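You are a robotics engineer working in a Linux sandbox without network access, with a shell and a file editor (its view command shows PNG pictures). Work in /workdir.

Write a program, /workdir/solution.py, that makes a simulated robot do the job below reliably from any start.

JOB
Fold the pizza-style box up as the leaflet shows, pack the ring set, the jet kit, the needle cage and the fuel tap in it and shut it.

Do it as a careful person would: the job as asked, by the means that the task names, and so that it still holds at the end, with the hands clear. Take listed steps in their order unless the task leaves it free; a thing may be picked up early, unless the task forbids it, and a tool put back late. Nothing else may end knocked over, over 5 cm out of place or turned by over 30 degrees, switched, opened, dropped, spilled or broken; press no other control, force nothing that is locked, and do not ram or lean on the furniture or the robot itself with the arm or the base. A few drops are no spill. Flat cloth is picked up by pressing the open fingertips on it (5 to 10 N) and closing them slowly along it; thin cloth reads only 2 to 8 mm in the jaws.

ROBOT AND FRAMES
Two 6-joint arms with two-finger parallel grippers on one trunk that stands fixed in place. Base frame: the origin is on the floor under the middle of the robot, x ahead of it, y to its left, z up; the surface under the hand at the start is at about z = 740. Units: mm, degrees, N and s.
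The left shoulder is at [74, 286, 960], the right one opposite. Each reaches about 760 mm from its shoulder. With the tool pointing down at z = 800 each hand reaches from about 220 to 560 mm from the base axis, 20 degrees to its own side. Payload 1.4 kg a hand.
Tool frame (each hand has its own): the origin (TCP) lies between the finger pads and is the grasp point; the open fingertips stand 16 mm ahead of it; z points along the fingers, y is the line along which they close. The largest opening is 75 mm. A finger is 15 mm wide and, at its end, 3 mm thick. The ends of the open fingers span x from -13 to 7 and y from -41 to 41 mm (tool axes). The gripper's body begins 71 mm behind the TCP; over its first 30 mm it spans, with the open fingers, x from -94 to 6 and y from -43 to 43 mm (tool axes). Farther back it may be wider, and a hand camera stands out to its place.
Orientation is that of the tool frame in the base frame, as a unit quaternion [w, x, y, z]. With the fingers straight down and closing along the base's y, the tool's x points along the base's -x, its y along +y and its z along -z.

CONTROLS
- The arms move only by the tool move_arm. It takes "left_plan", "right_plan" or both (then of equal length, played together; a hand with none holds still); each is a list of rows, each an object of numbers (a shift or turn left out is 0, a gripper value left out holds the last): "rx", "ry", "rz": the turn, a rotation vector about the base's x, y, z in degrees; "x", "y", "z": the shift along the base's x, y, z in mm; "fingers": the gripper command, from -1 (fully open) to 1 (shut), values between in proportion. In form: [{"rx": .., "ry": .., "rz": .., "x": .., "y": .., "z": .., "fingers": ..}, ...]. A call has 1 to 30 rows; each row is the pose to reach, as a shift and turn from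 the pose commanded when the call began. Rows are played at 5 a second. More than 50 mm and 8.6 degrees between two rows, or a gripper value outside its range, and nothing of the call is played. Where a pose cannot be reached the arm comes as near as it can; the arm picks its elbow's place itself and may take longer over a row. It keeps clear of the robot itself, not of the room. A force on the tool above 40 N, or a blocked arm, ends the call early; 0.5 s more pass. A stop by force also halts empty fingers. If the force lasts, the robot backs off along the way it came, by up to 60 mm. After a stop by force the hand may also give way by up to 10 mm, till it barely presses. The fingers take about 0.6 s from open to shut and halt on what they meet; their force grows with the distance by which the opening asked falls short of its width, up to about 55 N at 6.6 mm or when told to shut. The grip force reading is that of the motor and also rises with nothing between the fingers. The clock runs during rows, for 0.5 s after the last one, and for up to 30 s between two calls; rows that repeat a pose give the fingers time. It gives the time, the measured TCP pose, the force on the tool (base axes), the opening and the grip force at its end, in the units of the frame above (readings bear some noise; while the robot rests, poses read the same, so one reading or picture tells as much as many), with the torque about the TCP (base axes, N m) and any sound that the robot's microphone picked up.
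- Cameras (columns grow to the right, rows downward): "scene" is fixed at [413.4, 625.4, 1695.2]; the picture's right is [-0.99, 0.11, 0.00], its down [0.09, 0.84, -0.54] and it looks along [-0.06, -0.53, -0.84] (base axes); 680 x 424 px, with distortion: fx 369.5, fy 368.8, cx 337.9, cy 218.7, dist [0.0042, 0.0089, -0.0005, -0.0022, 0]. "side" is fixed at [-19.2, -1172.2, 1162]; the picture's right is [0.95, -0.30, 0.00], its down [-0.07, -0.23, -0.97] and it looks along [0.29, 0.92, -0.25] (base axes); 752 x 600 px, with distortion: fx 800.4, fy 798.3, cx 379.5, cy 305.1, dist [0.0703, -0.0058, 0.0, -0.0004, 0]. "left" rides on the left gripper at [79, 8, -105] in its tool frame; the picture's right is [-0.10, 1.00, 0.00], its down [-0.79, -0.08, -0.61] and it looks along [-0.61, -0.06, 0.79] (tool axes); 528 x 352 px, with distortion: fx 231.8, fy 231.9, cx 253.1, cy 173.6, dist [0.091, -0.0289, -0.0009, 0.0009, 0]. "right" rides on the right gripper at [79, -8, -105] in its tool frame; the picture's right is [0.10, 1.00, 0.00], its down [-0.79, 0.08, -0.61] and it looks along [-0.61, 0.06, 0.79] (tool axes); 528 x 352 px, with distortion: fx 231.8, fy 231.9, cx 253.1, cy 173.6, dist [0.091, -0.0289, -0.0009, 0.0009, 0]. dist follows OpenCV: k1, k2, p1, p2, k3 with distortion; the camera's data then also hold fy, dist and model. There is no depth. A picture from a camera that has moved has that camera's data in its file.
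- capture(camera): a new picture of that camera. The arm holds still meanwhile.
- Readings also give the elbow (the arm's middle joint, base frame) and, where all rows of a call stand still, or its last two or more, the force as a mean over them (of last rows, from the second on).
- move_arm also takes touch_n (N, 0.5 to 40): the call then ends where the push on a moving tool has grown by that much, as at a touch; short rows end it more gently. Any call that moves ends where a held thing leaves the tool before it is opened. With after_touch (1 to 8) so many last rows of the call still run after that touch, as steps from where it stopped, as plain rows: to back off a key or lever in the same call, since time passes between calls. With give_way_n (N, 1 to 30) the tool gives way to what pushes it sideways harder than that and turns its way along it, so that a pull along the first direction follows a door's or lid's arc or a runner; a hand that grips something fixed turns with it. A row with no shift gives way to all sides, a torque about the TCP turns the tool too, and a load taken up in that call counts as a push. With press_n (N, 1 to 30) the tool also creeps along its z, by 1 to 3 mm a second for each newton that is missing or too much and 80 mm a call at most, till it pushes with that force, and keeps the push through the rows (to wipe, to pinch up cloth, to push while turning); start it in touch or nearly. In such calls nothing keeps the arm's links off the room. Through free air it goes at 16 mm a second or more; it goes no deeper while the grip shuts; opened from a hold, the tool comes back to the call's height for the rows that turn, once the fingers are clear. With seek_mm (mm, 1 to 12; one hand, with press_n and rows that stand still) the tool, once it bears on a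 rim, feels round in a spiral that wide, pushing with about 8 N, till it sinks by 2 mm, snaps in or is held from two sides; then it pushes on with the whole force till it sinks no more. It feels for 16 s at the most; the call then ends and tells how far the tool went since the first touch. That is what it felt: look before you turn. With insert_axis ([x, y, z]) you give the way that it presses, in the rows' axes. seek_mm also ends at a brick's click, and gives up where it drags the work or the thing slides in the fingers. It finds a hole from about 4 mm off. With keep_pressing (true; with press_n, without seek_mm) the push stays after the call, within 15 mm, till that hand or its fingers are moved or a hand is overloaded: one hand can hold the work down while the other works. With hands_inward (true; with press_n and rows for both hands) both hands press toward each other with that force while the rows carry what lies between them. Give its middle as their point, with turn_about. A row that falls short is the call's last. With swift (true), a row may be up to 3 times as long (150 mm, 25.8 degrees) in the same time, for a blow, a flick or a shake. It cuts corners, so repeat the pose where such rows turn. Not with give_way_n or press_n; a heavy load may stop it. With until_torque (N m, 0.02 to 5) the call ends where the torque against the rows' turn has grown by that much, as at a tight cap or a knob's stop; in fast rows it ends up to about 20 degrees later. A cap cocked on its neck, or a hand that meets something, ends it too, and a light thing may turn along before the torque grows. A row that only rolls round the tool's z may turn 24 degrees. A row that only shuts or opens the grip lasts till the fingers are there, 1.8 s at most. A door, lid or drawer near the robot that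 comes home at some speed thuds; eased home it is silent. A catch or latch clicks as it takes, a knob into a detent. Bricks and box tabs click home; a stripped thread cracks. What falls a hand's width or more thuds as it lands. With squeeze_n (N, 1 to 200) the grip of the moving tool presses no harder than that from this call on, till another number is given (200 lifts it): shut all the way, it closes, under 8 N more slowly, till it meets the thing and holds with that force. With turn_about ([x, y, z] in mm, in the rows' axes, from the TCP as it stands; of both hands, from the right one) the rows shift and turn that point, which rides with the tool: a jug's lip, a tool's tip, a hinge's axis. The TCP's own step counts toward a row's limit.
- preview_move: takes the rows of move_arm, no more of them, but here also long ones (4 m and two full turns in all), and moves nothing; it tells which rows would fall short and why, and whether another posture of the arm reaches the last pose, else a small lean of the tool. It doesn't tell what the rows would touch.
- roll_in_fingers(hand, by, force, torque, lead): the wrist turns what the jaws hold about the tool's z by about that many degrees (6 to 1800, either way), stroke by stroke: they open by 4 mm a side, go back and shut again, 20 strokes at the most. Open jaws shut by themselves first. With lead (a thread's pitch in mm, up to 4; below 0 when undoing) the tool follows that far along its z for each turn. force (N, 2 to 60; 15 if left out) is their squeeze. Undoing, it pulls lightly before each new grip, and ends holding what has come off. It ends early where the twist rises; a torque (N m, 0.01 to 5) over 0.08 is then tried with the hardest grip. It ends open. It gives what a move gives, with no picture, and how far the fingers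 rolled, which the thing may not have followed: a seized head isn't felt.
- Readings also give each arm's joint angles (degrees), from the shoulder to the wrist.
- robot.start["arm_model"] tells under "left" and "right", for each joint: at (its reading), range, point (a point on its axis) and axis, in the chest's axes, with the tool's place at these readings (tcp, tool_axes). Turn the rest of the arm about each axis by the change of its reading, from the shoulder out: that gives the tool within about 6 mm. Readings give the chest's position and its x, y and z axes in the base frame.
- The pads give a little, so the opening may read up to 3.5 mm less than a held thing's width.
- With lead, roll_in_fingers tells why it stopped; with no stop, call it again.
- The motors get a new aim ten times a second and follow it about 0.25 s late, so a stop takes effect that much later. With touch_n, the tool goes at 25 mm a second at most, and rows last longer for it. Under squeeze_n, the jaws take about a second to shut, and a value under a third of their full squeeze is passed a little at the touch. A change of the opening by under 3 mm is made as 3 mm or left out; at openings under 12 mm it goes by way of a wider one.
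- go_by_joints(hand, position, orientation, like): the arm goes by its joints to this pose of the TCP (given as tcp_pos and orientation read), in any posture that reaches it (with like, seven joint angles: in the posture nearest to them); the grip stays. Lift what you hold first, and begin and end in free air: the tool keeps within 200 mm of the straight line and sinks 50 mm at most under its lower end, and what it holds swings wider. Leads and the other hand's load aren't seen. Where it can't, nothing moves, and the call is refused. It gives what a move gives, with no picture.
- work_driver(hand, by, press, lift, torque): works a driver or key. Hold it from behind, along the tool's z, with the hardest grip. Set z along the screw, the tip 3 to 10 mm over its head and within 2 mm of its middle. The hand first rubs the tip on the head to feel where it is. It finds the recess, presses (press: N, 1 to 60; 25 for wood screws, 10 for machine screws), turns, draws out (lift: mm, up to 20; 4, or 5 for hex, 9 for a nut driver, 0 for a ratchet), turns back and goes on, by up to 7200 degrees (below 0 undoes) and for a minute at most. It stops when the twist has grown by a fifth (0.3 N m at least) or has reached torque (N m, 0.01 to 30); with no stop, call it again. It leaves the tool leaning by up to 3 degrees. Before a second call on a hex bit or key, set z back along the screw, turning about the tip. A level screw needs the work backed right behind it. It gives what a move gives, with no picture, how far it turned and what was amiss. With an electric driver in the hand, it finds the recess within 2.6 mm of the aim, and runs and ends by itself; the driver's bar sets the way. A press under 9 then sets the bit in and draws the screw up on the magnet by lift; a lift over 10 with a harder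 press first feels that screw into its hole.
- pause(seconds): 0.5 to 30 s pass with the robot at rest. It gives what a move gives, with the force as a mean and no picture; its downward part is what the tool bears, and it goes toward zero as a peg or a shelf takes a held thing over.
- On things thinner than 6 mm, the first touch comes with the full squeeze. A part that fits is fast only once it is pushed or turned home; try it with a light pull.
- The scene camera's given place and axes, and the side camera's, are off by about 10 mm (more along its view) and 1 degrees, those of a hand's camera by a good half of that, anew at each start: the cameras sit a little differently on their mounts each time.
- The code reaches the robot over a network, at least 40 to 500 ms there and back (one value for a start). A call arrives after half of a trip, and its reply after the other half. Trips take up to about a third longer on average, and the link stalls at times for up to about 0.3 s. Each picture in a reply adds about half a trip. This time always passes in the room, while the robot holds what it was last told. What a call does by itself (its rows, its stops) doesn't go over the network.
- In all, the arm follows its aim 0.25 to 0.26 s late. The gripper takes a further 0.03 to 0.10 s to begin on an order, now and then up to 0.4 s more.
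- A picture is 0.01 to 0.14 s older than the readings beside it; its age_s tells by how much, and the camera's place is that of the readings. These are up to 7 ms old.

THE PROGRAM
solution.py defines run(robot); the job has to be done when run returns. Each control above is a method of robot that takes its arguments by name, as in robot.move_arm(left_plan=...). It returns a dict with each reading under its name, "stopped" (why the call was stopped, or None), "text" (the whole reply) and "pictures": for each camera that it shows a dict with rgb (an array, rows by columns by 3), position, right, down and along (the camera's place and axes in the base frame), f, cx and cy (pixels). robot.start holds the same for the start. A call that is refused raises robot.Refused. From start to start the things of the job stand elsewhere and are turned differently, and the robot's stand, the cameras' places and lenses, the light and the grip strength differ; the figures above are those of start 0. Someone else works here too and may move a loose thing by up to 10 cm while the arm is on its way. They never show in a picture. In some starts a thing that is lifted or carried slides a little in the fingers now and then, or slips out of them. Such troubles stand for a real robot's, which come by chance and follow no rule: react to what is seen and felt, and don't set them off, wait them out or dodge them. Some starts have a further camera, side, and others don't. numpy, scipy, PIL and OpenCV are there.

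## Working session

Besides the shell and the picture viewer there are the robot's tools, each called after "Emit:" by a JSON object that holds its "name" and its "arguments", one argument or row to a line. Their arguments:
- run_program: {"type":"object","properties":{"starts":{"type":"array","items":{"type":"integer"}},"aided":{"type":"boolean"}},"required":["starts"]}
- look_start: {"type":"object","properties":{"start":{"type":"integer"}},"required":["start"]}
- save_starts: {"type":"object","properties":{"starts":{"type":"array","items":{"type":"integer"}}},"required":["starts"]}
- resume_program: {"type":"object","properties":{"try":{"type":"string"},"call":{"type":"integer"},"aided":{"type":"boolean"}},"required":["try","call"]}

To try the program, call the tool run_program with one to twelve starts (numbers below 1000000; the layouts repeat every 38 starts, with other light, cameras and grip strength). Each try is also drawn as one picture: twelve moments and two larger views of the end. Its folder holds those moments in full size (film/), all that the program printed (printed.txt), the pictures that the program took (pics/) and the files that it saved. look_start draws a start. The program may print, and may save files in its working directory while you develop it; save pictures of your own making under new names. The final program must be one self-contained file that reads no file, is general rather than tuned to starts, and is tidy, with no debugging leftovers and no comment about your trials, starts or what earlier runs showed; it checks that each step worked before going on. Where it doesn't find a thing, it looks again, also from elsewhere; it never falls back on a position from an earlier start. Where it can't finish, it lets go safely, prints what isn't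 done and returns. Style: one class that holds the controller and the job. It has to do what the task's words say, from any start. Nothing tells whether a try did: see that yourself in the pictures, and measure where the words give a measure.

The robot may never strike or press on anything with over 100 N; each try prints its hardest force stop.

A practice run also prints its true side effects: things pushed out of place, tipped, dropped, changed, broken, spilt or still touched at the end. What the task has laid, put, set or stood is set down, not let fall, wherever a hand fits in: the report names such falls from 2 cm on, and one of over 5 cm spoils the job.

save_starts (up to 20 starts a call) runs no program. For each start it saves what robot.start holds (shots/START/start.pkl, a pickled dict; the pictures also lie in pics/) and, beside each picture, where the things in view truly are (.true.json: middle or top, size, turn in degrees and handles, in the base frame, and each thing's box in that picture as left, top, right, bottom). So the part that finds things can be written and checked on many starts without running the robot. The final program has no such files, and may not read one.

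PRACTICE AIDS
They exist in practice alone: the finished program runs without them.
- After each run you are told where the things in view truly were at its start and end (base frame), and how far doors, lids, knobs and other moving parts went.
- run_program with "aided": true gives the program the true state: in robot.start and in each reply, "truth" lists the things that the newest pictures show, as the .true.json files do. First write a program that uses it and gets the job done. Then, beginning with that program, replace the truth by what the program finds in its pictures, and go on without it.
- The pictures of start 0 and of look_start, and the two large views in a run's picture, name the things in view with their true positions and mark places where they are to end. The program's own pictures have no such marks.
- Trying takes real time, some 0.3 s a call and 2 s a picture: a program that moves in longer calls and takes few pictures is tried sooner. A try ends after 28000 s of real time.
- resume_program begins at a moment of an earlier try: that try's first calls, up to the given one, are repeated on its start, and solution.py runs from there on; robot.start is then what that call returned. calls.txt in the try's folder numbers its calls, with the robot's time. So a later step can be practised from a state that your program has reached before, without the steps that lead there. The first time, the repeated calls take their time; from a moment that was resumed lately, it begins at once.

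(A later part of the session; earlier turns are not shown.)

View /workdir/v/m.png

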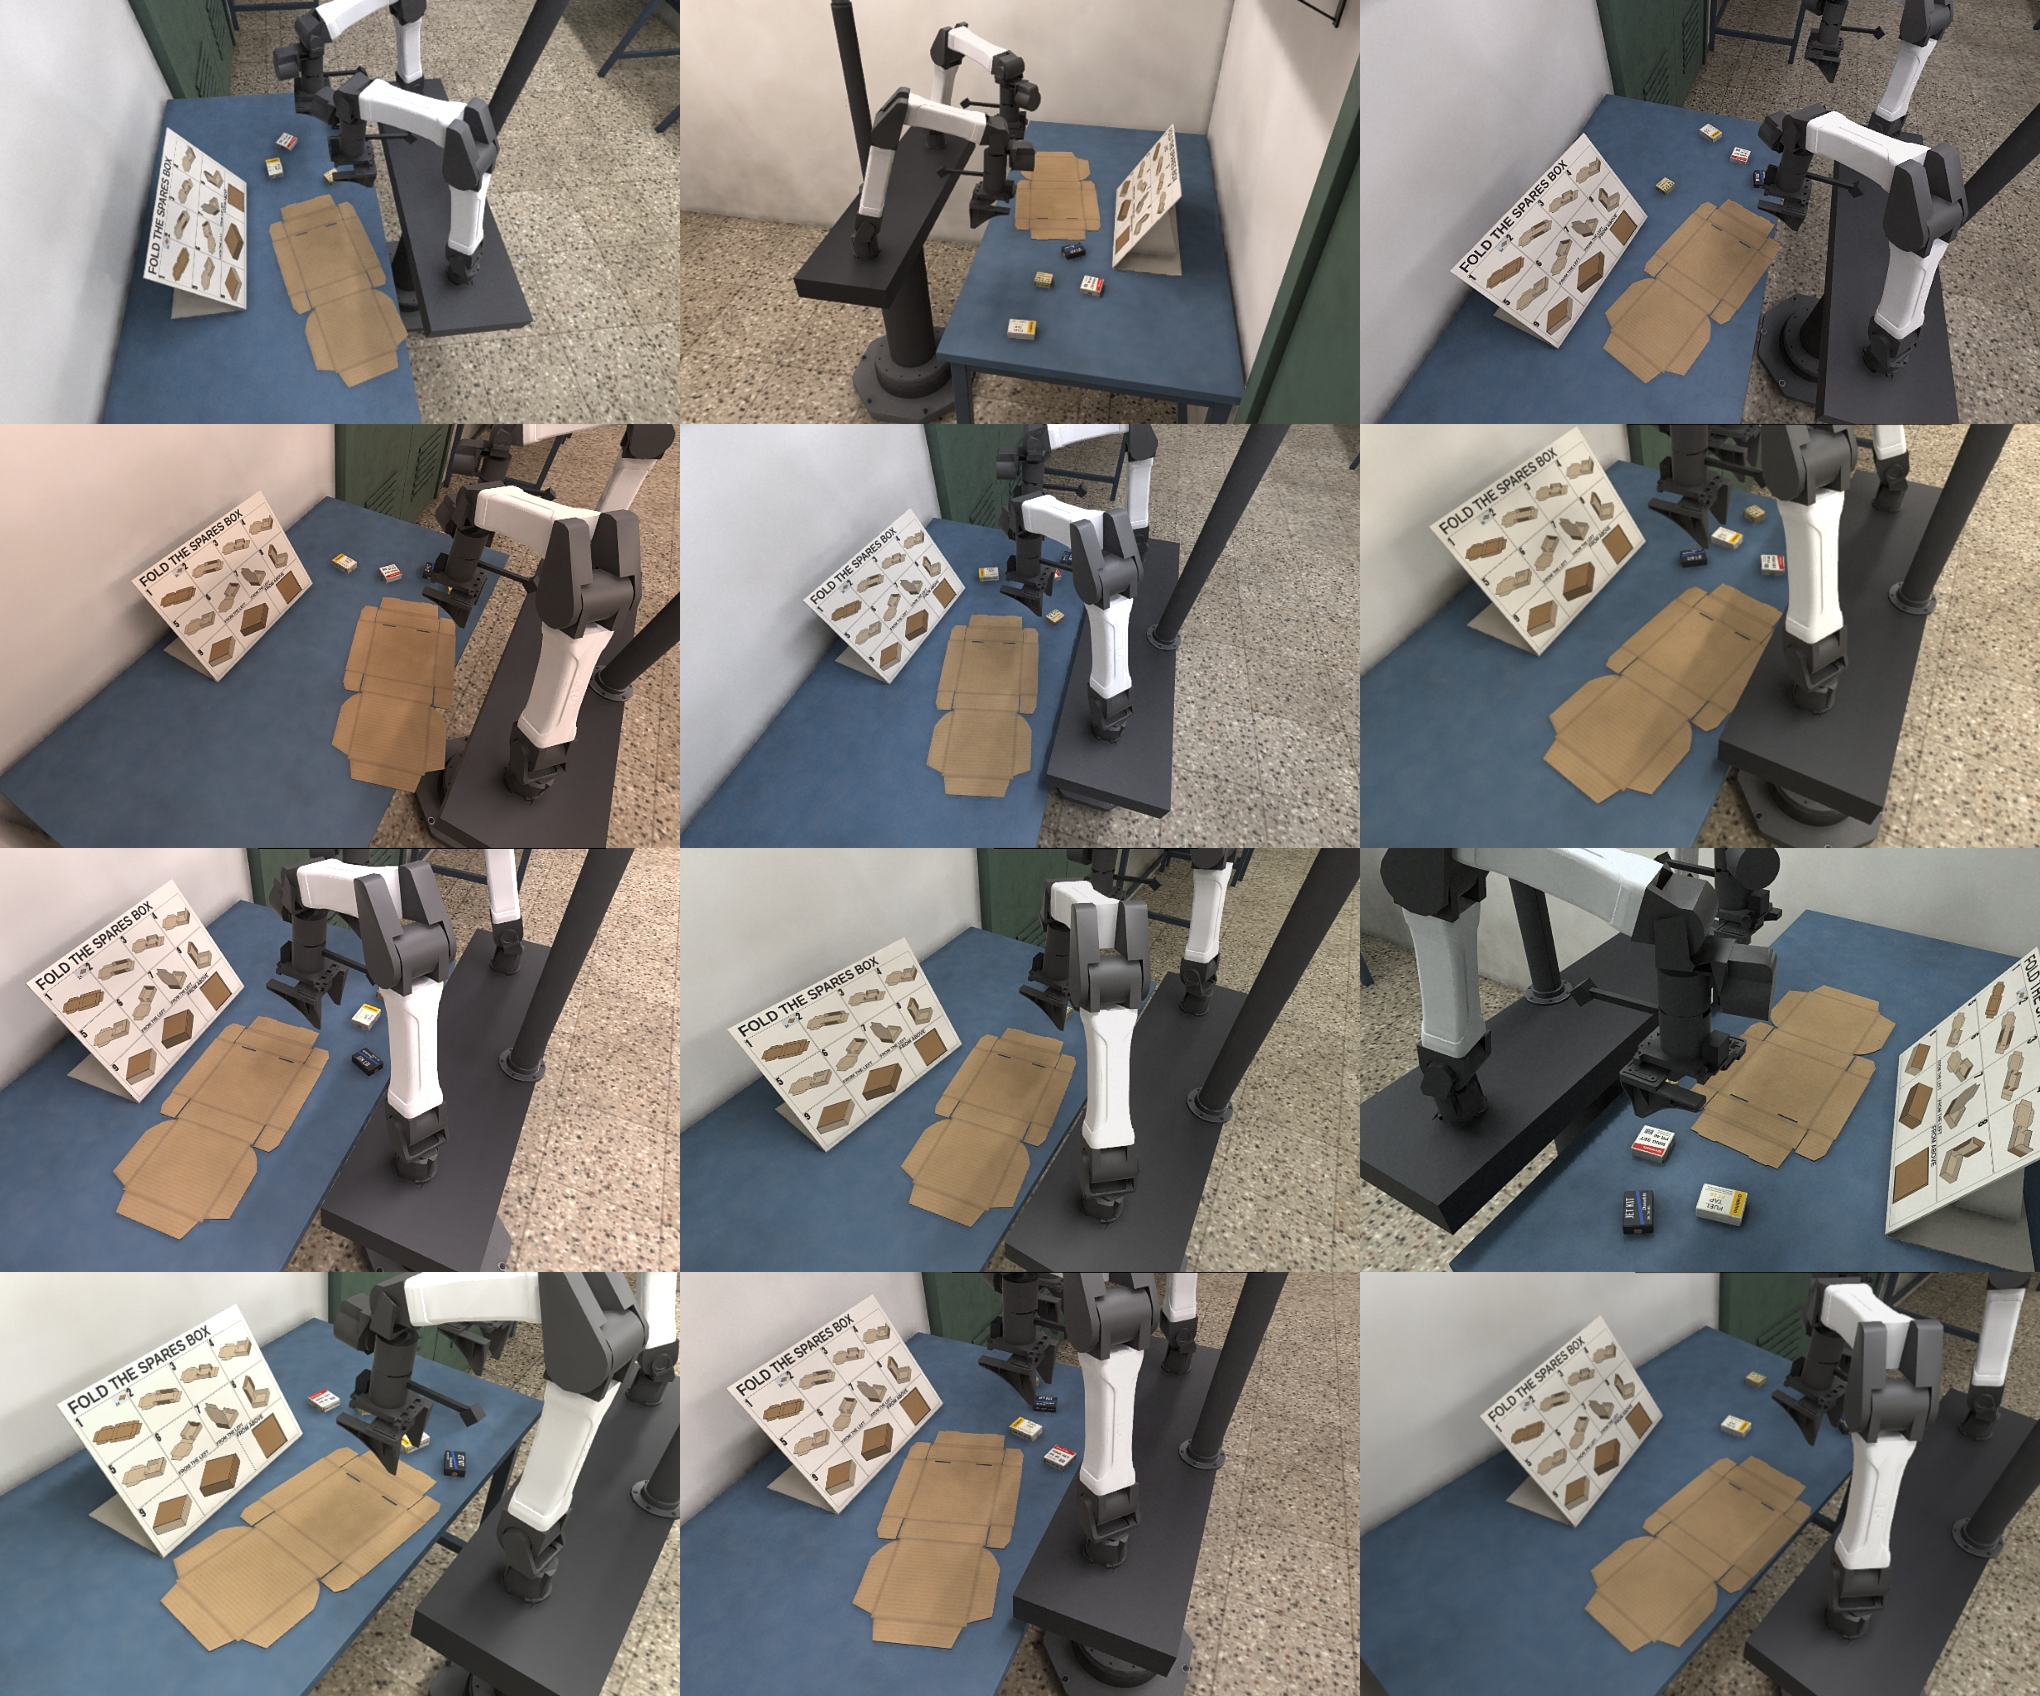

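View /workdir/v/leaf.png

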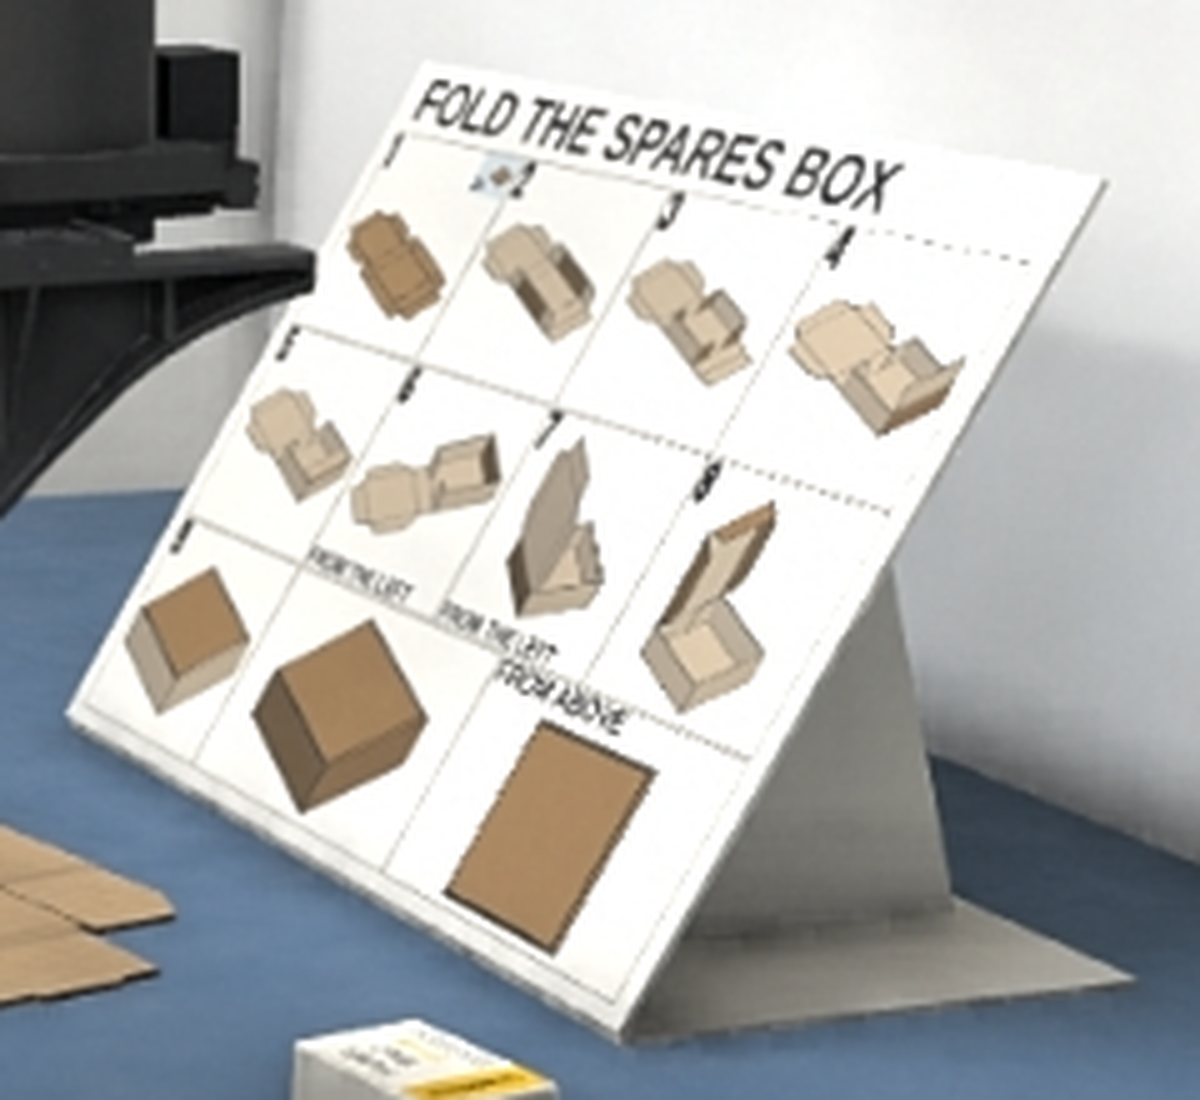

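```bash
cd /workdir; cat > solution.py <<'EOF'
import numpy as np, os, json, sys
from scipy.spatial.transform import Rotation as Rot
def q2R(q): return Rot.from_quat([q[1],q[2],q[3],q[0]]).as_matrix()
def run(robot):
    print(os.getcwd(), os.listdir('.'), sys.version, __file__)
    print([a for a in dir(robot) if not a.startswith('_')])
    s=robot.start
    print(list(s))
    print(json.dumps(s.get('truth')))
    cmd={h:(np.array(s[h+'_tcp_pos']),q2R(s[h+'_orientation'])) for h in ('left','right')}
    def go(h,p,R,f=None,**k):
        p0,R0=cmd[h]
        dp=np.array(p)-p0; rv=Rot.from_matrix(R@R0.T).as_rotvec(degrees=True)
        n=int(max(1,np.ceil(np.linalg.norm(dp)/30),np.ceil(np.linalg.norm(rv)/6)))
        rows=[]
        for i in range(1,n+1):
            a=i/n
            r=dict(zip(('x','y','z','rx','ry','rz'),[float(v) for v in np.r_[dp*a,rv*a]]))
            if f is not None: r['fingers']=f
            rows.append(r)
        rep=robot.move_arm(**{h+'_plan':rows},**k)
        cmd[h]=(np.array(p,float),R)
        print('GO',h,p,list(rep),list(rep.get('pictures',{})));print(rep['text'])
        return rep
    D=np.diag([-1.,1,-1])
    def ry(a): return Rot.from_euler('y',a,degrees=True).as_matrix()
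    def rz(a): return Rot.from_euler('z',a,degrees=True).as_matrix()
    go('left',[480,130,1000],rz(14)@ry(-20)@D)
    r=robot.capture(camera='left'); print(list(r), r['text'])
    go('left',[540,140,900],rz(14)@ry(-20)@D,1)
    r=robot.capture(camera='left')
    go('left',[380,156,900],rz(14)@ry(35)@D,1)
    r=robot.capture(camera='left')
    r=robot.capture(camera='side')
    r=robot.capture(camera='scene')
    print(json.dumps(r.get('truth')))
    print(robot.preview_move(left_plan=[{'x':400}]))
EOF
```

```text
(no output)
```

Emit:
{"name": "run_program", "arguments": {
  "starts": [0],
  "aided": true
}}

```text
start 0: the program ran to its end; ended at 6 s after 9 calls; force stops 0; side effects: none; picture: runs/003_start0/film.png
truly, at the start (base frame, mm): pizza-style box middle [382.0, 156.0, 741.0], turned 14.0 degrees; ring set middle [478.0, -282.0, 749.0], turned 56.0 degrees; pizza-style box inside top [382.0, 158.0, 743.0], turned 14.0 degrees; jet kit middle [285.0, -356.0, 750.0], turned 175.0 degrees; needle cage middle [336.0, -114.0, 750.0], turned -149.0 degrees; fuel tap middle [522.0, -169.0, 750.0], turned 100.0 degrees; pizza-style box left front ear middle [303.0, 15.0, 741.0], turned to -0.0 degrees (shut 90.0, open 0.0); pizza-style box left side middle [274.0, 129.0, 741.0], turned to 0.0 degrees (shut 90.0, open 0.0); pizza-style box front wall middle [410.0, 43.0, 741.0], turned to -0.0 degrees (shut 90.0, open 0.0); pizza-style box wall top middle [417.0, 16.0, 741.0], turned to -0.0 degrees (shut 90.0, open 0.0); pizza-style box inner wall middle [424.0, -10.0, 741.0], turned to 0.0 degrees (shut 90.0, open 0.0); pizza-style box left back ear middle [246.0, 241.0, 741.0], turned to 0.0 degrees (shut 90.0, open 0.0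); pizza-style box back wall middle [354.0, 269.0, 741.0], turned to -0.0 degrees (shut 90.0, open 0.0); pizza-style box right front ear middle [518.0, 69.0, 741.0], turned to -0.0 degrees (shut 90.0, open 0.0); pizza-style box right side middle [490.0, 183.0, 741.0], turned to 0.0 degrees (shut 90.0, open 0.0); pizza-style box left lid wing middle [228.0, 355.0, 741.0], turned to 0.0 degrees (shut 90.0, open 0.0)
truly, at the end (base frame, mm): pizza-style box middle [382.0, 156.0, 741.0], turned 14.0 degrees; ring set middle [478.0, -282.0, 749.0], turned 56.0 degrees; pizza-style box inside top [382.0, 158.0, 743.0], turned 14.0 degrees; jet kit middle [285.0, -356.0, 750.0], turned 175.0 degrees; needle cage middle [336.0, -114.0, 750.0], turned -149.0 degrees; fuel tap middle [522.0, -169.0, 750.0], turned 100.0 degrees; pizza-style box right side middle [490.0, 183.0, 741.0], turned to 0.0 degrees (shut 90.0, open 0.0); pizza-style box right front ear middle [518.0, 69.0, 741.0], turned to -0.0 degrees (shut 90.0, open 0.0); pizza-style box front wall middle [410.0, 43.0, 741.0], turned to -0.0 degrees (shut 90.0, open 0.0); pizza-style box wall top middle [417.0, 16.0, 741.0], turned to -0.0 degrees (shut 90.0, open 0.0); pizza-style box right back ear middle [461.0, 295.0, 741.0], turned to 0.0 degrees (shut 90.0, open 0.0); pizza-style box inner wall middle [424.0, -10.0, 741.0], turned to 0.0 degrees (shut 90.0, open 0.0); pizza-style box back wall middle [354.0, 269.0, 741.0], turned to -0.0 degrees (shut 90.0, open 0.0); pizza-style box left side middle [274.0, 129.0, 741.0], turned to 0.0 degrees (shut 90.0, open 0.0); leaflet middle [706.0, 92.0, 873.0], turned -89.0 degrees; pizza-style box left front ear middle [303.0, 15.0, 741.0], turned to -0.0 degrees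 (shut 90.0, open 0.0)
truly, parts that move: pizza-style box left front ear turns from 90 (shut) to 0 (open) degrees: -0 at the start, -0 to -0 on the way, -0 at the end; pizza-style box left side turns from 90 (shut) to 0 (open) degrees: 0 at the start, 0 to 0 on the way, 0 at the end; pizza-style box front wall turns from 90 (shut) to 0 (open) degrees: -0 at the start, -0 to -0 on the way, -0 at the end; pizza-style box wall top turns from 90 (shut) to 0 (open) degrees: -0 at the start, -0 to -0 on the way, -0 at the end; pizza-style box inner wall turns from 90 (shut) to 0 (open) degrees: 0 at the start, 0 to 0 on the way, 0 at the end; pizza-style box left back ear turns from 90 (shut) to 0 (open) degrees: 0 at the start, 0 to 0 on the way, 0 at the end; pizza-style box back wall turns from 90 (shut) to 0 (open) degrees: -0 at the start, -0 to -0 on the way, -0 at the end; pizza-style box right front ear turns from 90 (shut) to 0 (open) degrees: -0 at the start, -0 to -0 on the way, -0 at the end
e', 'top': [382.0, 158.0, 743.0], 'size': [146.0, 146.0], 'yaw': 14.0}, {'name': 'jet kit', 'centre': [285.0, -356.0, 750.0], 'size': [60.0, 42.0, 20.0], 'yaw': 175.0, 'tilt': 0, 'foot_top_z': [740.0, 760.0]}, {'name': 'needle cage', 'centre': [336.0, -114.0, 750.0], 'size': [45.0, 40.0, 20.0], 'yaw': -149.0, 'tilt': 0, 'foot_top_z': [740.0, 760.0]}, {'name': 'fuel tap', 'centre': [522.0, -169.0, 750.0], 'size': [66.0, 46.0, 21.0], 'yaw': 100.0, 'tilt': 0, 'foot_top_z': [740.0, 761.0]}, {'name': 'pizza-style box right side', 'centre': [490.0, 183.0, 741.0], 'moves': 'turns', 'axis': [0.24, -0.97, 0.0], 'pivot': [466.0, 177.0, 741.0], 'now': 0.0, 'shut_open': [90.0, 0.0]}, {'name': 'pizza-style box right front ear', 'centre': [518.0, 69.0, 741.0], 'handles': [[520.0, 46.0,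 741.0]], 'moves': 'turns', 'axis': [-0.97, -0.24, 0.0], 'pivot': [512.0, 98.0, 741.0], 'now': -0.0, 'shut_open': [90.0, 0.0]}, {'name': 'pizza-style box front wall', 'centre': [410.0, 43.0, 741.0], 'moves': 'turns', 'axis': [-0.97, -0.24, 0.0], 'pivot': [404.0, 67.0, 741.0], 'now': -0.0, 'shut_open': [90.0, 0.0]}, {'name': 'pizza-style box wall top', 'centre': [417.0, 16.0, 741.0], 'moves': 'turns', 'axis': [-0.97, -0.24, 0.0], 'pivot': [416.0, 20.0, 741.0], 'now': -0.0, 'shut_open': [90.0, 0.0]}, {'name': 'pizza-style box right back ear', 'centre': [461.0, 295.0, 741.0], 'handles': [[452.0, 315.0, 741.0]], 'moves': 'turns', 'axis': [0.97, 0.24, 0.0], 'pivot': [469.0, 269.0, 741.0], 'now': 0.0, 'shut_open': [90.0, 0.0]}, {'name': 'pizza-style box inner wall', 'centre': [424.0, -10.0, 741.0], 'handles': [[428.0, -26.0, 741.0]], 'moves': 'turns', 'axis': [-0.97, -0.24, 0.0], 'pivot': [418.0, 13.0, 741.0], 'now': 0.0, 'shut_open': [90.0, 0.0]}, {'name': 'pizza-style box back wall', 'centre': [354.0, 269.0, 741.0], 'moves': 'turns', 'axis': [0.97, 0.24, 0.0], 'pivot': [360.0, 245.0, 741.0], 'now': -0.0, 'shut_open': [90.0, 0.0]}, {'name': 'pizza-style box left side', 'centre': [274.0, 129.0, 741.0], 'moves': 'turns', 'axis': [-0.24, 0.97, 0.0], 'pivot': [298.0, 135.0, 741.0], 'now': 0.0, 'shut_open': [90.0, 0.0]}, {'name': 'leaflet', 'centre': [706.0, 92.0, 873.0], 'size': [420.0, 193.0, 265.0], 'yaw': -89.0, 'tilt': 0, 'foot_top_z': [740.0, 1005.0]}, {'name': 'pizza-style box left front ear', 'centre': [303.0, 15.0, 741.0], 'handles': [[318.0, -5.0, 741.0]], 'moves': 'turns', 'axis': [-0.97, -0.24, 0.0], 'pivot': [295.0, 43.0, 741.0], 'now': -0.0, 'shut_open': [90.0, 0.0]}], 'pictures': {}}
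```

```bash
cd /workdir; ls runs runs/003_start0 runs/003_start0/*/; cut -c1-700 runs/003_start0/printed.txt | head -90; cat runs/003_start0/calls.txt | cut -c1-200
```

```text
runs:
003_start0

runs/003_start0:
calls.txt
film
film.png
pics
printed.txt
solution.py

runs/003_start0/film/:
00_0s.png
01_0s.png
02_5s.png
03_5s.png
04_5s.png
05_5s.png
06_6s.png
07_6s.png
08_6s.png
09_6s.png
10_6s.png
11_6s.png

runs/003_start0/pics/:
000_left.json
000_left.png
000_right.json
000_right.png
000_scene.json
000_scene.png
000_side.json
000_side.png
002_left.json
002_left.png
004_left.json
004_left.png
007_left.json
007_left.png
008_side.json
008_side.png
009_scene.json
009_scene.png
/workdir/runs/003_start0 ['.link', 'solution.py', 'printed.txt', 'pics'] 3.13.15 (main, Aug  5 2026, 12:25:43) [GCC 15.3.0] solution.py
['Refused', 'start']
['stopped', 'text', 't', 'left_tcp_pos', 'left_orientation', 'left_force', 'left_torque', 'left_width', 'left_finger_force', 'left_joint angles', 'left_elbow', 'right_tcp_pos', 'right_orientation', 'right_force', 'right_torque', 'right_width', 'right_finger_force', 'right_joint angles', 'right_elbow', 'chest position', 'chest axes', 'truth', 'pictures', 'arm_model']
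[{"name": "pizza-style box", "centre": [382.0, 156.0, 741.0], "size": [173.0, 183.0, 3.0], "yaw": 14.0, "tilt": 0, "foot_top_z": [740.0, 743.0]}, {"name": "ring set", "centre": [478.0, -282.0, 749.0], "size": [54.0, 54.0, 18.0], "yaw": 56.0, "tilt": 0, "foot_top_z": [740.0, 758.0]}, {"name": "pizza-style box inside", "top": [382.0, 158.0, 743.0], "size": [146.0, 146.0], "yaw": 14.0}, {"name": "jet kit", "centre": [285.0, -356.0, 750.0], "size": [60.0, 42.0, 20.0], "yaw": 175.0, "tilt": 0, "foot_top_z": [740.0, 760.0]}, {"name": "needle cage", "centre": [336.0, -114.0, 750.0], "size": [45.0, 40.0, 20.0], "yaw": -149.0, "tilt": 0, "foot_top_z": [740.0, 760.0]}, {"name": "fuel tap", "centre": [
GO left [480, 130, 1000] ['stopped', 'text', 't', 'left_tcp_pos', 'left_orientation', 'left_force', 'left_torque', 'left_width', 'left_finger_force', 'left_joint angles', 'left_elbow', 'right_tcp_pos', 'right_orientation', 'right_force', 'right_torque', 'right_width', 'right_finger_force', 'right_joint angles', 'right_elbow', "left joints allow a turn about the tool's z of", 'chest position', 'chest axes', 'truth', 'pictures'] []
t: 2.2
left_tcp_pos: [473.8, 126.6, 1002.8]
left_orientation: [0.169, -0.122, 0.978, 0.013]
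left_force: [-8.9, 3.4, -4.6]
left_torque: [-0.08, 0.13, 0.05]
left_width: 75.1
left_finger_force: 0.2
left_joint angles: [23.6, 35.5, 0.0, 52.0, 76.4, 101.1, 36.2]
left_elbow: [219.0, 231.0, 1175.1]
right_tcp_pos: [339.4, -199.4, 951.8]
right_orientation: [0.0, -0.002, 1.0, 0.007]
right_force: [0.3, -0.6, 0.3]
right_torque: [0.0, -0.01, 0.01]
right_width: 75.1
right_finger_force: 0.1
right_joint angles: [16.9, 14.6, 0.0, 94.5, 70.7, 89.3, 16.7]
right_elbow: [143.0, -275.0, 1215.0]
left joints allow a turn about the tool's z of: [160.0, -80.0]
chest position: [0.1, -0.0, 960.1]
chest axes: [[1.0, 0.0, 0.0], [0.0, 1.0, 0.0], [0.0, 0.0, 1.0]]
['stopped', 'text', 'taken', 'truth', 'pictures'] taken
GO left [540, 140, 900] ['stopped', 'text', 't', 'left_tcp_pos', 'left_orientation', 'left_force', 'left_torque', 'left_width', 'left_finger_force', 'left_joint angles', 'left_elbow', 'right_tcp_pos', 'right_orientation', 'right_force', 'right_torque', 'right_width', 'right_finger_force', 'right_joint angles', 'right_elbow', "left joints allow a turn about the tool's z of", 'chest position', 'chest axes', 'truth', 'pictures'] []
t: 3.6
left_tcp_pos: [531.7, 140.9, 905.2]
left_orientation: [0.166, -0.125, 0.978, 0.026]
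left_force: [-6.4, 0.9, -1.0]
left_torque: [0.04, 0.1, 0.05]
left_width: 0.0
left_finger_force: 40.6
left_joint angles: [19.7, 47.8, 0.0, 53.6, 62.8, 101.2, 32.7]
left_elbow: [262.9, 226.9, 1137.0]
right_tcp_pos: [339.4, -199.4, 951.8]
right_orientation: [0.0, -0.002, 1.0, 0.007]
right_force: [-0.1, 0.4, -0.7]
right_torque: [-0.01, 0.02, -0.02]
right_width: 75.1
right_finger_force: 0.1
right_joint angles: [16.9, 14.6, 0.0, 94.5, 70.7, 89.3, 16.7]
right_elbow: [143.0, -275.0, 1215.0]
left joints allow a turn about the tool's z of: [150.0, -80.0]
chest position: [0.2, -0.0, 960.1]
chest axes: [[1.0, 0.0, -0.0001], [0.0, 1.0, 0.0], [0.0001, 0.0, 1.0]]
GO left [380, 156, 900] ['stopped', 'text', 't', 'left_tcp_pos', 'left_orientation', 'left_force', 'left_torque', 'left_width', 'left_finger_force', 'left_joint angles', 'left_elbow', 'left hand out of reach, approached as far as the arm can', 'right_tcp_pos', 'right_orientation', 'right_force', 'right_torque', 'right_width', 'right_finger_force', 'right_joint angles', 'right_elbow', "left joints allow a turn about the tool's z of", 'chest position', 'chest axes', 'truth', 'pictures'] []
t: 5.5
left_tcp_pos: [461.4, 146.2, 906.1]
left_orientation: [-0.048, -0.123, 0.991, -0.007]
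left_force: [-7.6, 0.9, -0.1]
left_torque: [0.07, -0.08, 0.05]
left_width: 0.0
left_finger_force: 40.8
left_joint angles: [16.8, 54.7, 0.0, 42.6, 87.5, 87.1, 30.8]
left_elbow: [285.0, 232.0, 1113.0]
left hand out of reach, approached as far as the arm can: row 6 (row 6: joint 4 at its end (1 is at the shoulder); short by 14.0 mm and 5.0 degrees)
right_tcp_pos: [339.4, -199.4, 951.8]
right_orientation: [0.0, -0.002, 1.0, 0.006]
right_force: [0.5, 0.1, 0.3]
right_torque: [0.0, 0.01, -0.04]
right_width: 75.1
right_finger_force: 0.0
right_joint angles: [16.9, 14.6, 0.0, 94.5, 70.7, 89.3, 16.7]
right_elbow: [143.0, -275.0, 1215.0]
left joints allow a turn about the tool's z of: [10.0, -90.0]
chest position: [0.1, -0.0, 960.1]
chest axes: [[1.0, 0.0, 0.0], [0.0, 1.0, 0.0], [0.0, 0.0, 1.0]]
[{"name": "pizza-style box", "centre": [382.0, 156.0, 741.0], "size": [173.0, 183.0, 3.0], "yaw": 14.0, "tilt": 0, "foot_top_z": [740.0, 743.0]}, {"name": "ring set", "centre": [478.0, -282.0, 749.0], "size": [54.0, 54.0, 18.0], "yaw": 56.0, "tilt": 0, "foot_top_z": [740.0, 758.0]}, {"name": "pizza-style box inside", "top": [382.0, 158.0, 743.0], "size": [146.0, 146.0], "yaw": 14.0}, {"name": "jet kit", "centre": [285.0, -356.0, 750.0], "size": [60.0, 42.0, 20.0], "yaw": 175.0, "tilt": 0, "foot_top_z": [740.0, 760.0]}, {"name": "needle cage", "centre": [336.0, -114.0, 750.0], "size": [45.0, 40.0, 20.0], "yaw": -149.0, "tilt": 0, "foot_top_z": [740.0, 760.0]}, {"name": "fuel tap", "centre": [
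{'stopped': None, 'text': 'left hand would fall short: row 1 (row 1: joint 4 at its end (1 is at the shoulder); short by 398.0 mm and 0.0 degrees; no clear posture reaches the last pose from here)', 'left hand would fall short': 'row 1 (row 1: joint 4 at its end (1 is at the shoulder); short by 398.0 mm and 0.0 degrees; no clear posture reaches the last pose from here)', 'truth': [{'name': 'pizza-style box', 'centre': [382.0, 156.0, 741.0], 'size': [173.0, 183.0, 3.0], 'yaw': 14.0, 'tilt': 0, 'foot_top_z': [740.0, 743.0]}, {'name': 'ring set', 'centre': [478.0, -282.0, 749.0], 'size': [54.0, 54.0, 18.0], 'yaw': 56.0, 'tilt': 0, 'foot_top_z': [740.0, 758.0]}, {'name': 'pizza-style box inside'
1 2.2 s move_arm
2 2.2 s capture
3 3.6 s move_arm
4 3.7 s capture
5 5.5 s move_arm
6 5.5 s capture
7 5.6 s capture
8 5.7 s capture
9 5.8 s preview_move
```

```bash
cd /workdir; cat > mont.py <<'EOF'
#!/usr/bin/env python3
"""mont.py out scale cols file[:x0,y0,x1,y1] ..."""
import sys
from PIL import Image, ImageDraw
out=sys.argv[1]; sc=float(sys.argv[2]); cols=int(sys.argv[3])
ims=[]
for a in sys.argv[4:]:
    f,_,c=a.partition(':')
    im=Image.open(f).convert('RGB')
    if c: im=im.crop(tuple(int(v) for v in c.split(',')))
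    im=im.resize((int(im.width*sc),int(im.height*sc)),Image.LANCZOS)
    ImageDraw.Draw(im).text((3,3),f.split('/')[-1][:-4],fill=(255,255,0))
    ims.append(im)
w=max(i.width for i in ims); h=max(i.height for i in ims)
W=Image.new('RGB',(w*min(cols,len(ims)),h*((len(ims)+cols-1)//cols)))
for i,im in enumerate(ims): W.paste(im,((i%cols)*w,(i//cols)*h))
W.save(out)
EOF
P=runs/003_start0/pics; python3 mont.py v/m.png 1.6 2 $P/002_left.png $P/004_left.png $P/007_left.png $P/008_side.png:200,100,728,452
```

```text
(no output)
```

View /workdir/v/m.png

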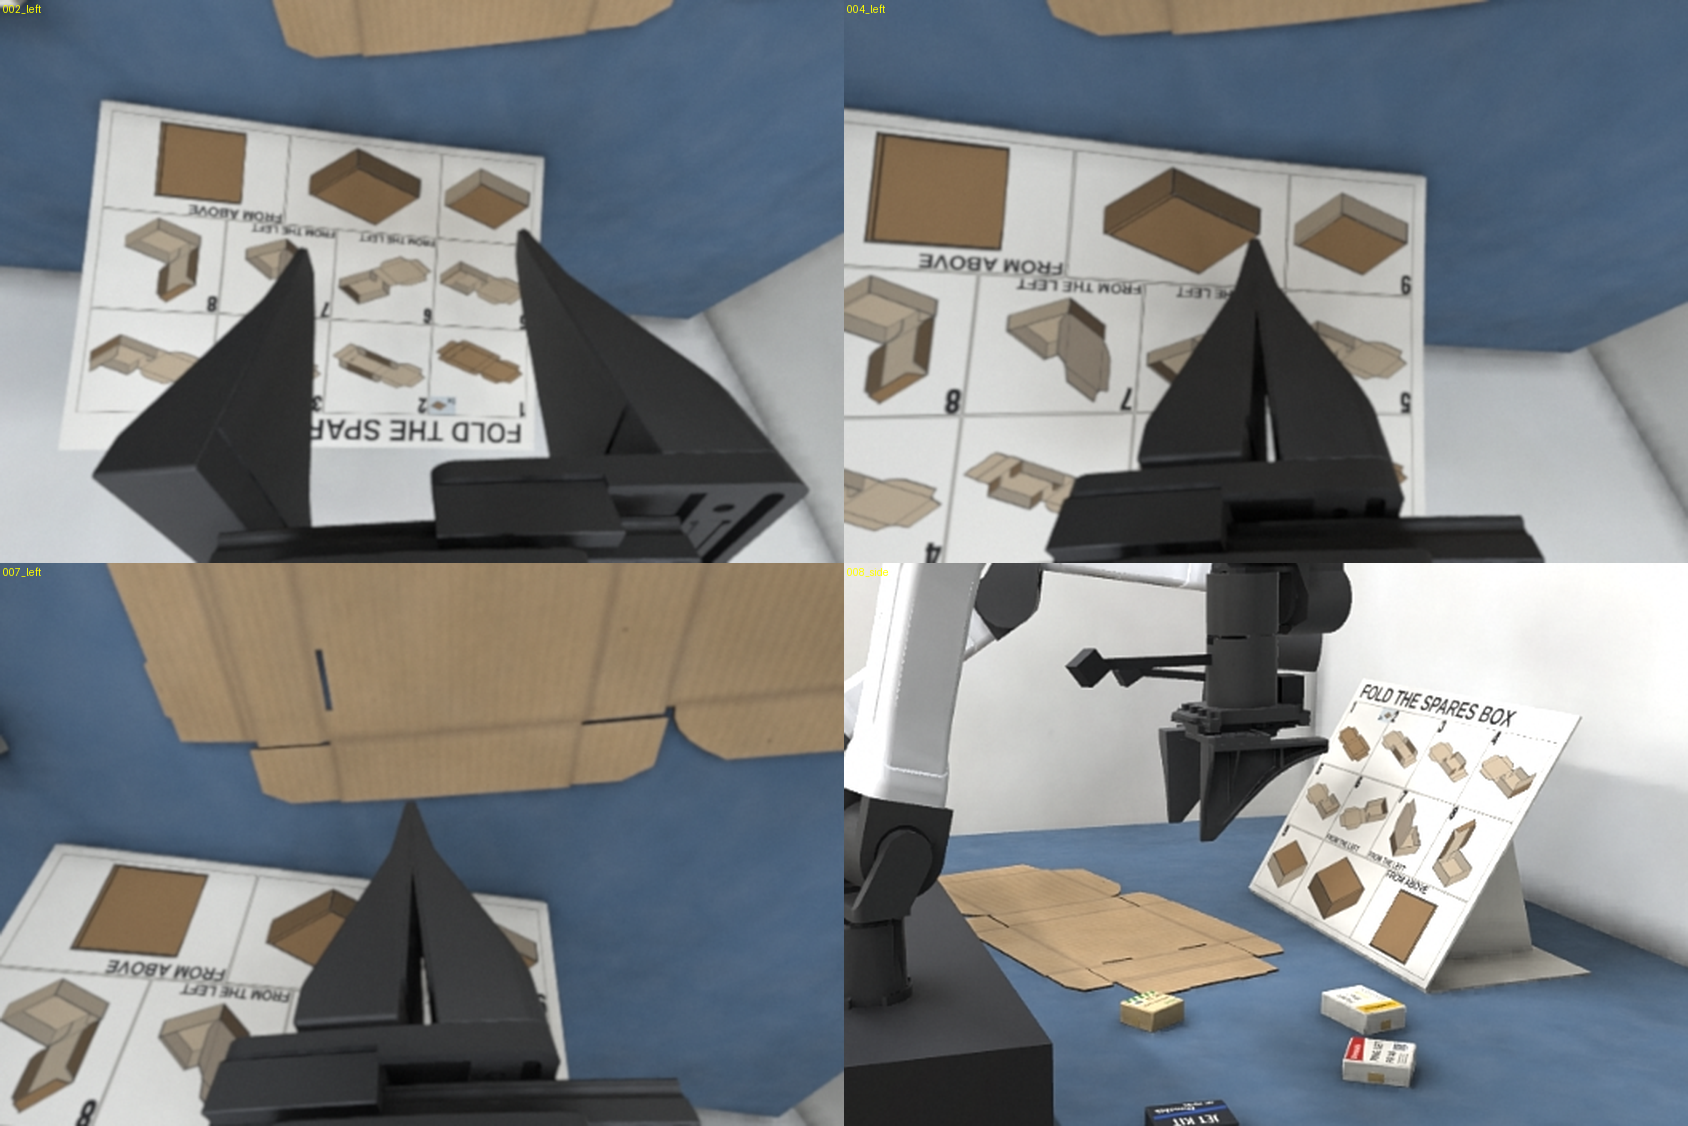

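```bash
cd /workdir; cat > geo0.py <<'EOF'
import json,pickle,numpy as np,collections
acc=collections.defaultdict(list)
for s in range(38):
    th={}
    for c in ['scene','left','right','side']:
        try:
            for t in json.load(open(f'shots/{s}/pics/000_{c}.true.json'))['things']: th[t['name']]=t
        except Exception as e: pass
    b=th['pizza-style box']
    c=np.array(b['centre'][:2])
    # refine yaw from pivots
    a=np.radians(b['yaw'])
    if 'pizza-style box inner wall' in th and 'pizza-style box back wall' in th:
        v=np.array(th['pizza-style box back wall']['centre'][:2])-np.array(th['pizza-style box inner wall']['centre'][:2]); a=np.arctan2(-v[0],v[1])
    R=np.array([[np.cos(a),np.sin(a)],[-np.sin(a),np.cos(a)]])
    for n,t in th.items():
        if n.startswith('pizza-style box ') and 'pivot' in t:
            acc[n[16:]].append(np.r_[R@(np.array(t['pivot'][:2])-c),R@(np.array(t['centre'][:2])-c),R@(np.array(t.get('handles',[t['centre']])[0][:2])-c)])
for n,v in acc.items(): print(f'{n:18s}',len(v),np.round(np.mean(v,0),1),np.round(np.std(v,0).max(),1))
EOF
python3 geo0.py
python3 -c "
import pickle,numpy as np
for s in range(0,38,3):
    d=pickle.load(open(f'shots/{s}/start.pkl','rb'))
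    for c in ('left','right','scene','side'):
        p=d['pictures'].get(c)
        if p: print(s,c,p['rgb'].shape[:2],p['f'],p['cx'],p['cy'],p['dist'][:2],p['position'] if c[0]=='s' else '',end=' | ')
    print(d['chest position'])
"
```

```text
left front ear     38 [-111.7  -88.3 -111.1 -117.5 -101.1 -140.3] 0.5
left side          38 [ -86.5   -0.  -111.3    0.  -111.3    0. ] 0.5
front wall         38 [ 1.000e-01 -9.170e+01 -1.000e-01 -1.163e+02 -1.000e-01 -1.163e+02] 0.5
wall top           38 [-1.000e-01 -1.406e+02 -1.000e-01 -1.441e+02 -1.000e-01 -1.441e+02] 0.6
inner wall         36 [-1.000e-01 -1.474e+02  0.000e+00 -1.716e+02 -1.000e-01 -1.877e+02] 0.6
left back ear      38 [-111.7   88.3 -111.   115.6 -101.2  136.8] 0.5
back wall          38 [ -0.   91.6  -0.  116.2  -0.  116.2] 0.5
right front ear    28 [ 111.7  -88.2  110.9 -117.5  106.7 -140.1] 0.6
right side         34 [ 86.5  -0.  111.1   0.  111.1   0. ] 0.5
left lid wing      25 [ -82.   227.3 -101.2  230.5 -115.1  241.5] 0.6
lid                10 [1.000e-01 1.405e+02 1.000e-01 2.273e+02 1.000e-01 2.273e+02] 0.8
right back ear     18 [111.6  88.2 110.9 115.7 106.7 136.7] 0.5
lid flap           1 [ -1.8 313.1  -2.4 333.2  -1.9 346.2] 0.0
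0 left (352, 528) 231.8 253.1 173.6 [ 0.091  -0.0289]  | 0 right (352, 528) 231.8 253.1 173.6 [ 0.091  -0.0289]  | 0 scene (424, 680) 369.5 337.9 218.7 [0.0042 0.0089] [ 413.4  625.4 1695.2] | 0 side (600, 752) 800.4 379.5 305.1 [ 0.0703 -0.0058] [  -19.2 -1172.2  1162. ] | [0.1, -0.0, 960.1]
3 left (352, 528) 231.8 253.1 173.6 [ 0.091  -0.0289]  | 3 right (352, 528) 231.8 253.1 173.6 [ 0.091  -0.0289]  | 3 scene (424, 680) 375.5 337.9 218.7 [0.0042 0.0089] [ 216.6  659.5 1548.5] | 3 side (600, 752) 656.7 379.5 305.1 [ 0.0703 -0.0058] [ 680.  -613.7 1467.6] | [0.1, 0.1, 960.1]
6 left (352, 528) 231.8 253.1 173.6 [ 0.091  -0.0289]  | 6 right (352, 528) 231.8 253.1 173.6 [ 0.091  -0.0289]  | 6 scene (424, 680) 495.9 337.9 218.7 [0.0042 0.0089] [ -10.7  735.4 1542.5] | 6 side (600, 752) 573.2 379.5 305.1 [ 0.0703 -0.0058] [ 701.  -590.3 1451.6] | [-0.1, 0.3, 960.0]
9 left (352, 528) 231.8 253.1 173.6 [ 0.091  -0.0289]  | 9 right (352, 528) 231.8 253.1 173.6 [ 0.091  -0.0289]  | 9 scene (424, 680) 559.7 337.9 218.7 [0.0042 0.0089] [  -8.9  847.2 1483.5] | 9 side (600, 752) 660.2 379.5 305.1 [ 0.0703 -0.0058] [ 774.1  848.4 1483.4] | [-0.1, -0.0, 959.9]
12 left (352, 528) 231.8 253.1 173.6 [ 0.091  -0.0289]  | 12 right (352, 528) 231.8 253.1 173.6 [ 0.091  -0.0289]  | 12 scene (424, 680) 398.8 337.9 218.7 [0.0042 0.0089] [ 445.8  716.4 1505.2] | 12 side (600, 752) 644.7 379.5 305.1 [ 0.0703 -0.0058] [ 764.1 -448.8 1504.5] | [0.2, -0.0, 959.8]
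15 left (352, 528) 231.8 253.1 173.6 [ 0.091  -0.0289]  | 15 right (352, 528) 231.8 253.1 173.6 [ 0.091  -0.0289]  | 15 scene (424, 680) 511.0 337.9 218.7 [0.0042 0.0089] [ 471.9 -611.7 1518.4] | 15 side (600, 752) 625.9 379.5 305.1 [ 0.0703 -0.0058] [   8.   710.3 1438.1] | [-0.2, -0.1, 960.1]
18 left (352, 528) 231.8 253.1 173.6 [ 0.091  -0.0289]  | 18 right (352, 528) 231.8 253.1 173.6 [ 0.091  -0.0289]  | 18 scene (424, 680) 520.1 337.9 218.7 [0.0042 0.0089] [  93.5  698.7 1558.4] | 18 side (600, 752) 800.4 379.5 305.1 [ 0.0703 -0.0058] [-417.9 -696.9 1569.2] | [0.2, 0.0, 960.2]
21 left (352, 528) 231.8 253.1 173.6 [ 0.091  -0.0289]  | 21 right (352, 528) 231.8 253.1 173.6 [ 0.091  -0.0289]  | 21 scene (424, 680) 356.6 337.9 218.7 [0.0042 0.0089] [ 396.1  553.3 1678.6] | 21 side (600, 752) 622.9 379.5 305.1 [ 0.0703 -0.0058] [ 867.  -552.  1543.3] | [-0.1, -0.1, 960.1]
24 left (352, 528) 231.8 253.1 173.6 [ 0.091  -0.0289]  | 24 right (352, 528) 231.8 253.1 173.6 [ 0.091  -0.0289]  | 24 scene (424, 680) 359.6 337.9 218.7 [0.0042 0.0089] [ 261.5  694.9 1599.2] | 24 side (600, 752) 800.4 379.5 305.1 [ 0.0703 -0.0058] [   85.  -1274.5  1746.8] | [0.0, 0.0, 960.0]
27 left (352, 528) 231.8 253.1 173.6 [ 0.091  -0.0289]  | 27 right (352, 528) 231.8 253.1 173.6 [ 0.091  -0.0289]  | 27 scene (424, 680) 370.1 337.9 218.7 [0.0042 0.0089] [ 174.1  762.5 1582.8] | 27 side (600, 752) 671.6 379.5 305.1 [ 0.0703 -0.0058] [ 666.9 -438.1 1582.8] | [-0.1, -0.2, 960.1]
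30 left (352, 528) 231.8 253.1 173.6 [ 0.091  -0.0289]  | 30 right (352, 528) 231.8 253.1 173.6 [ 0.091  -0.0289]  | 30 scene (424, 680) 549.2 337.9 218.7 [0.0042 0.0089] [-106.6  854.4 1445.6] | 30 side (600, 752) 800.4 379.5 305.1 [ 0.0703 -0.0058] [ 595.1 -864.7 1638. ] | [-0.0, 0.0, 959.9]
33 left (352, 528) 231.8 253.1 173.6 [ 0.091  -0.0289]  | 33 right (352, 528) 231.8 253.1 173.6 [ 0.091  -0.0289]  | 33 scene (424, 680) 453.1 337.9 218.7 [0.0042 0.0089] [ 106.1  669.4 1493.3] | 33 side (600, 752) 748.0 379.5 305.1 [ 0.0703 -0.0058] [ 791.5 -437.1 1493.6] | [0.0, -0.1, 959.9]
36 left (352, 528) 231.8 253.1 173.6 [ 0.091  -0.0289]  | 36 right (352, 528) 231.8 253.1 173.6 [ 0.091  -0.0289]  | 36 scene (424, 680) 393.8 337.9 218.7 [0.0042 0.0089] [ 192.9  629.9 1651.1] | 36 side (600, 752) 729.2 379.5 305.1 [ 0.0703 -0.0058] [ 778.4 -778.  1403.4] | [0.0, 0.0, 960.0]
```

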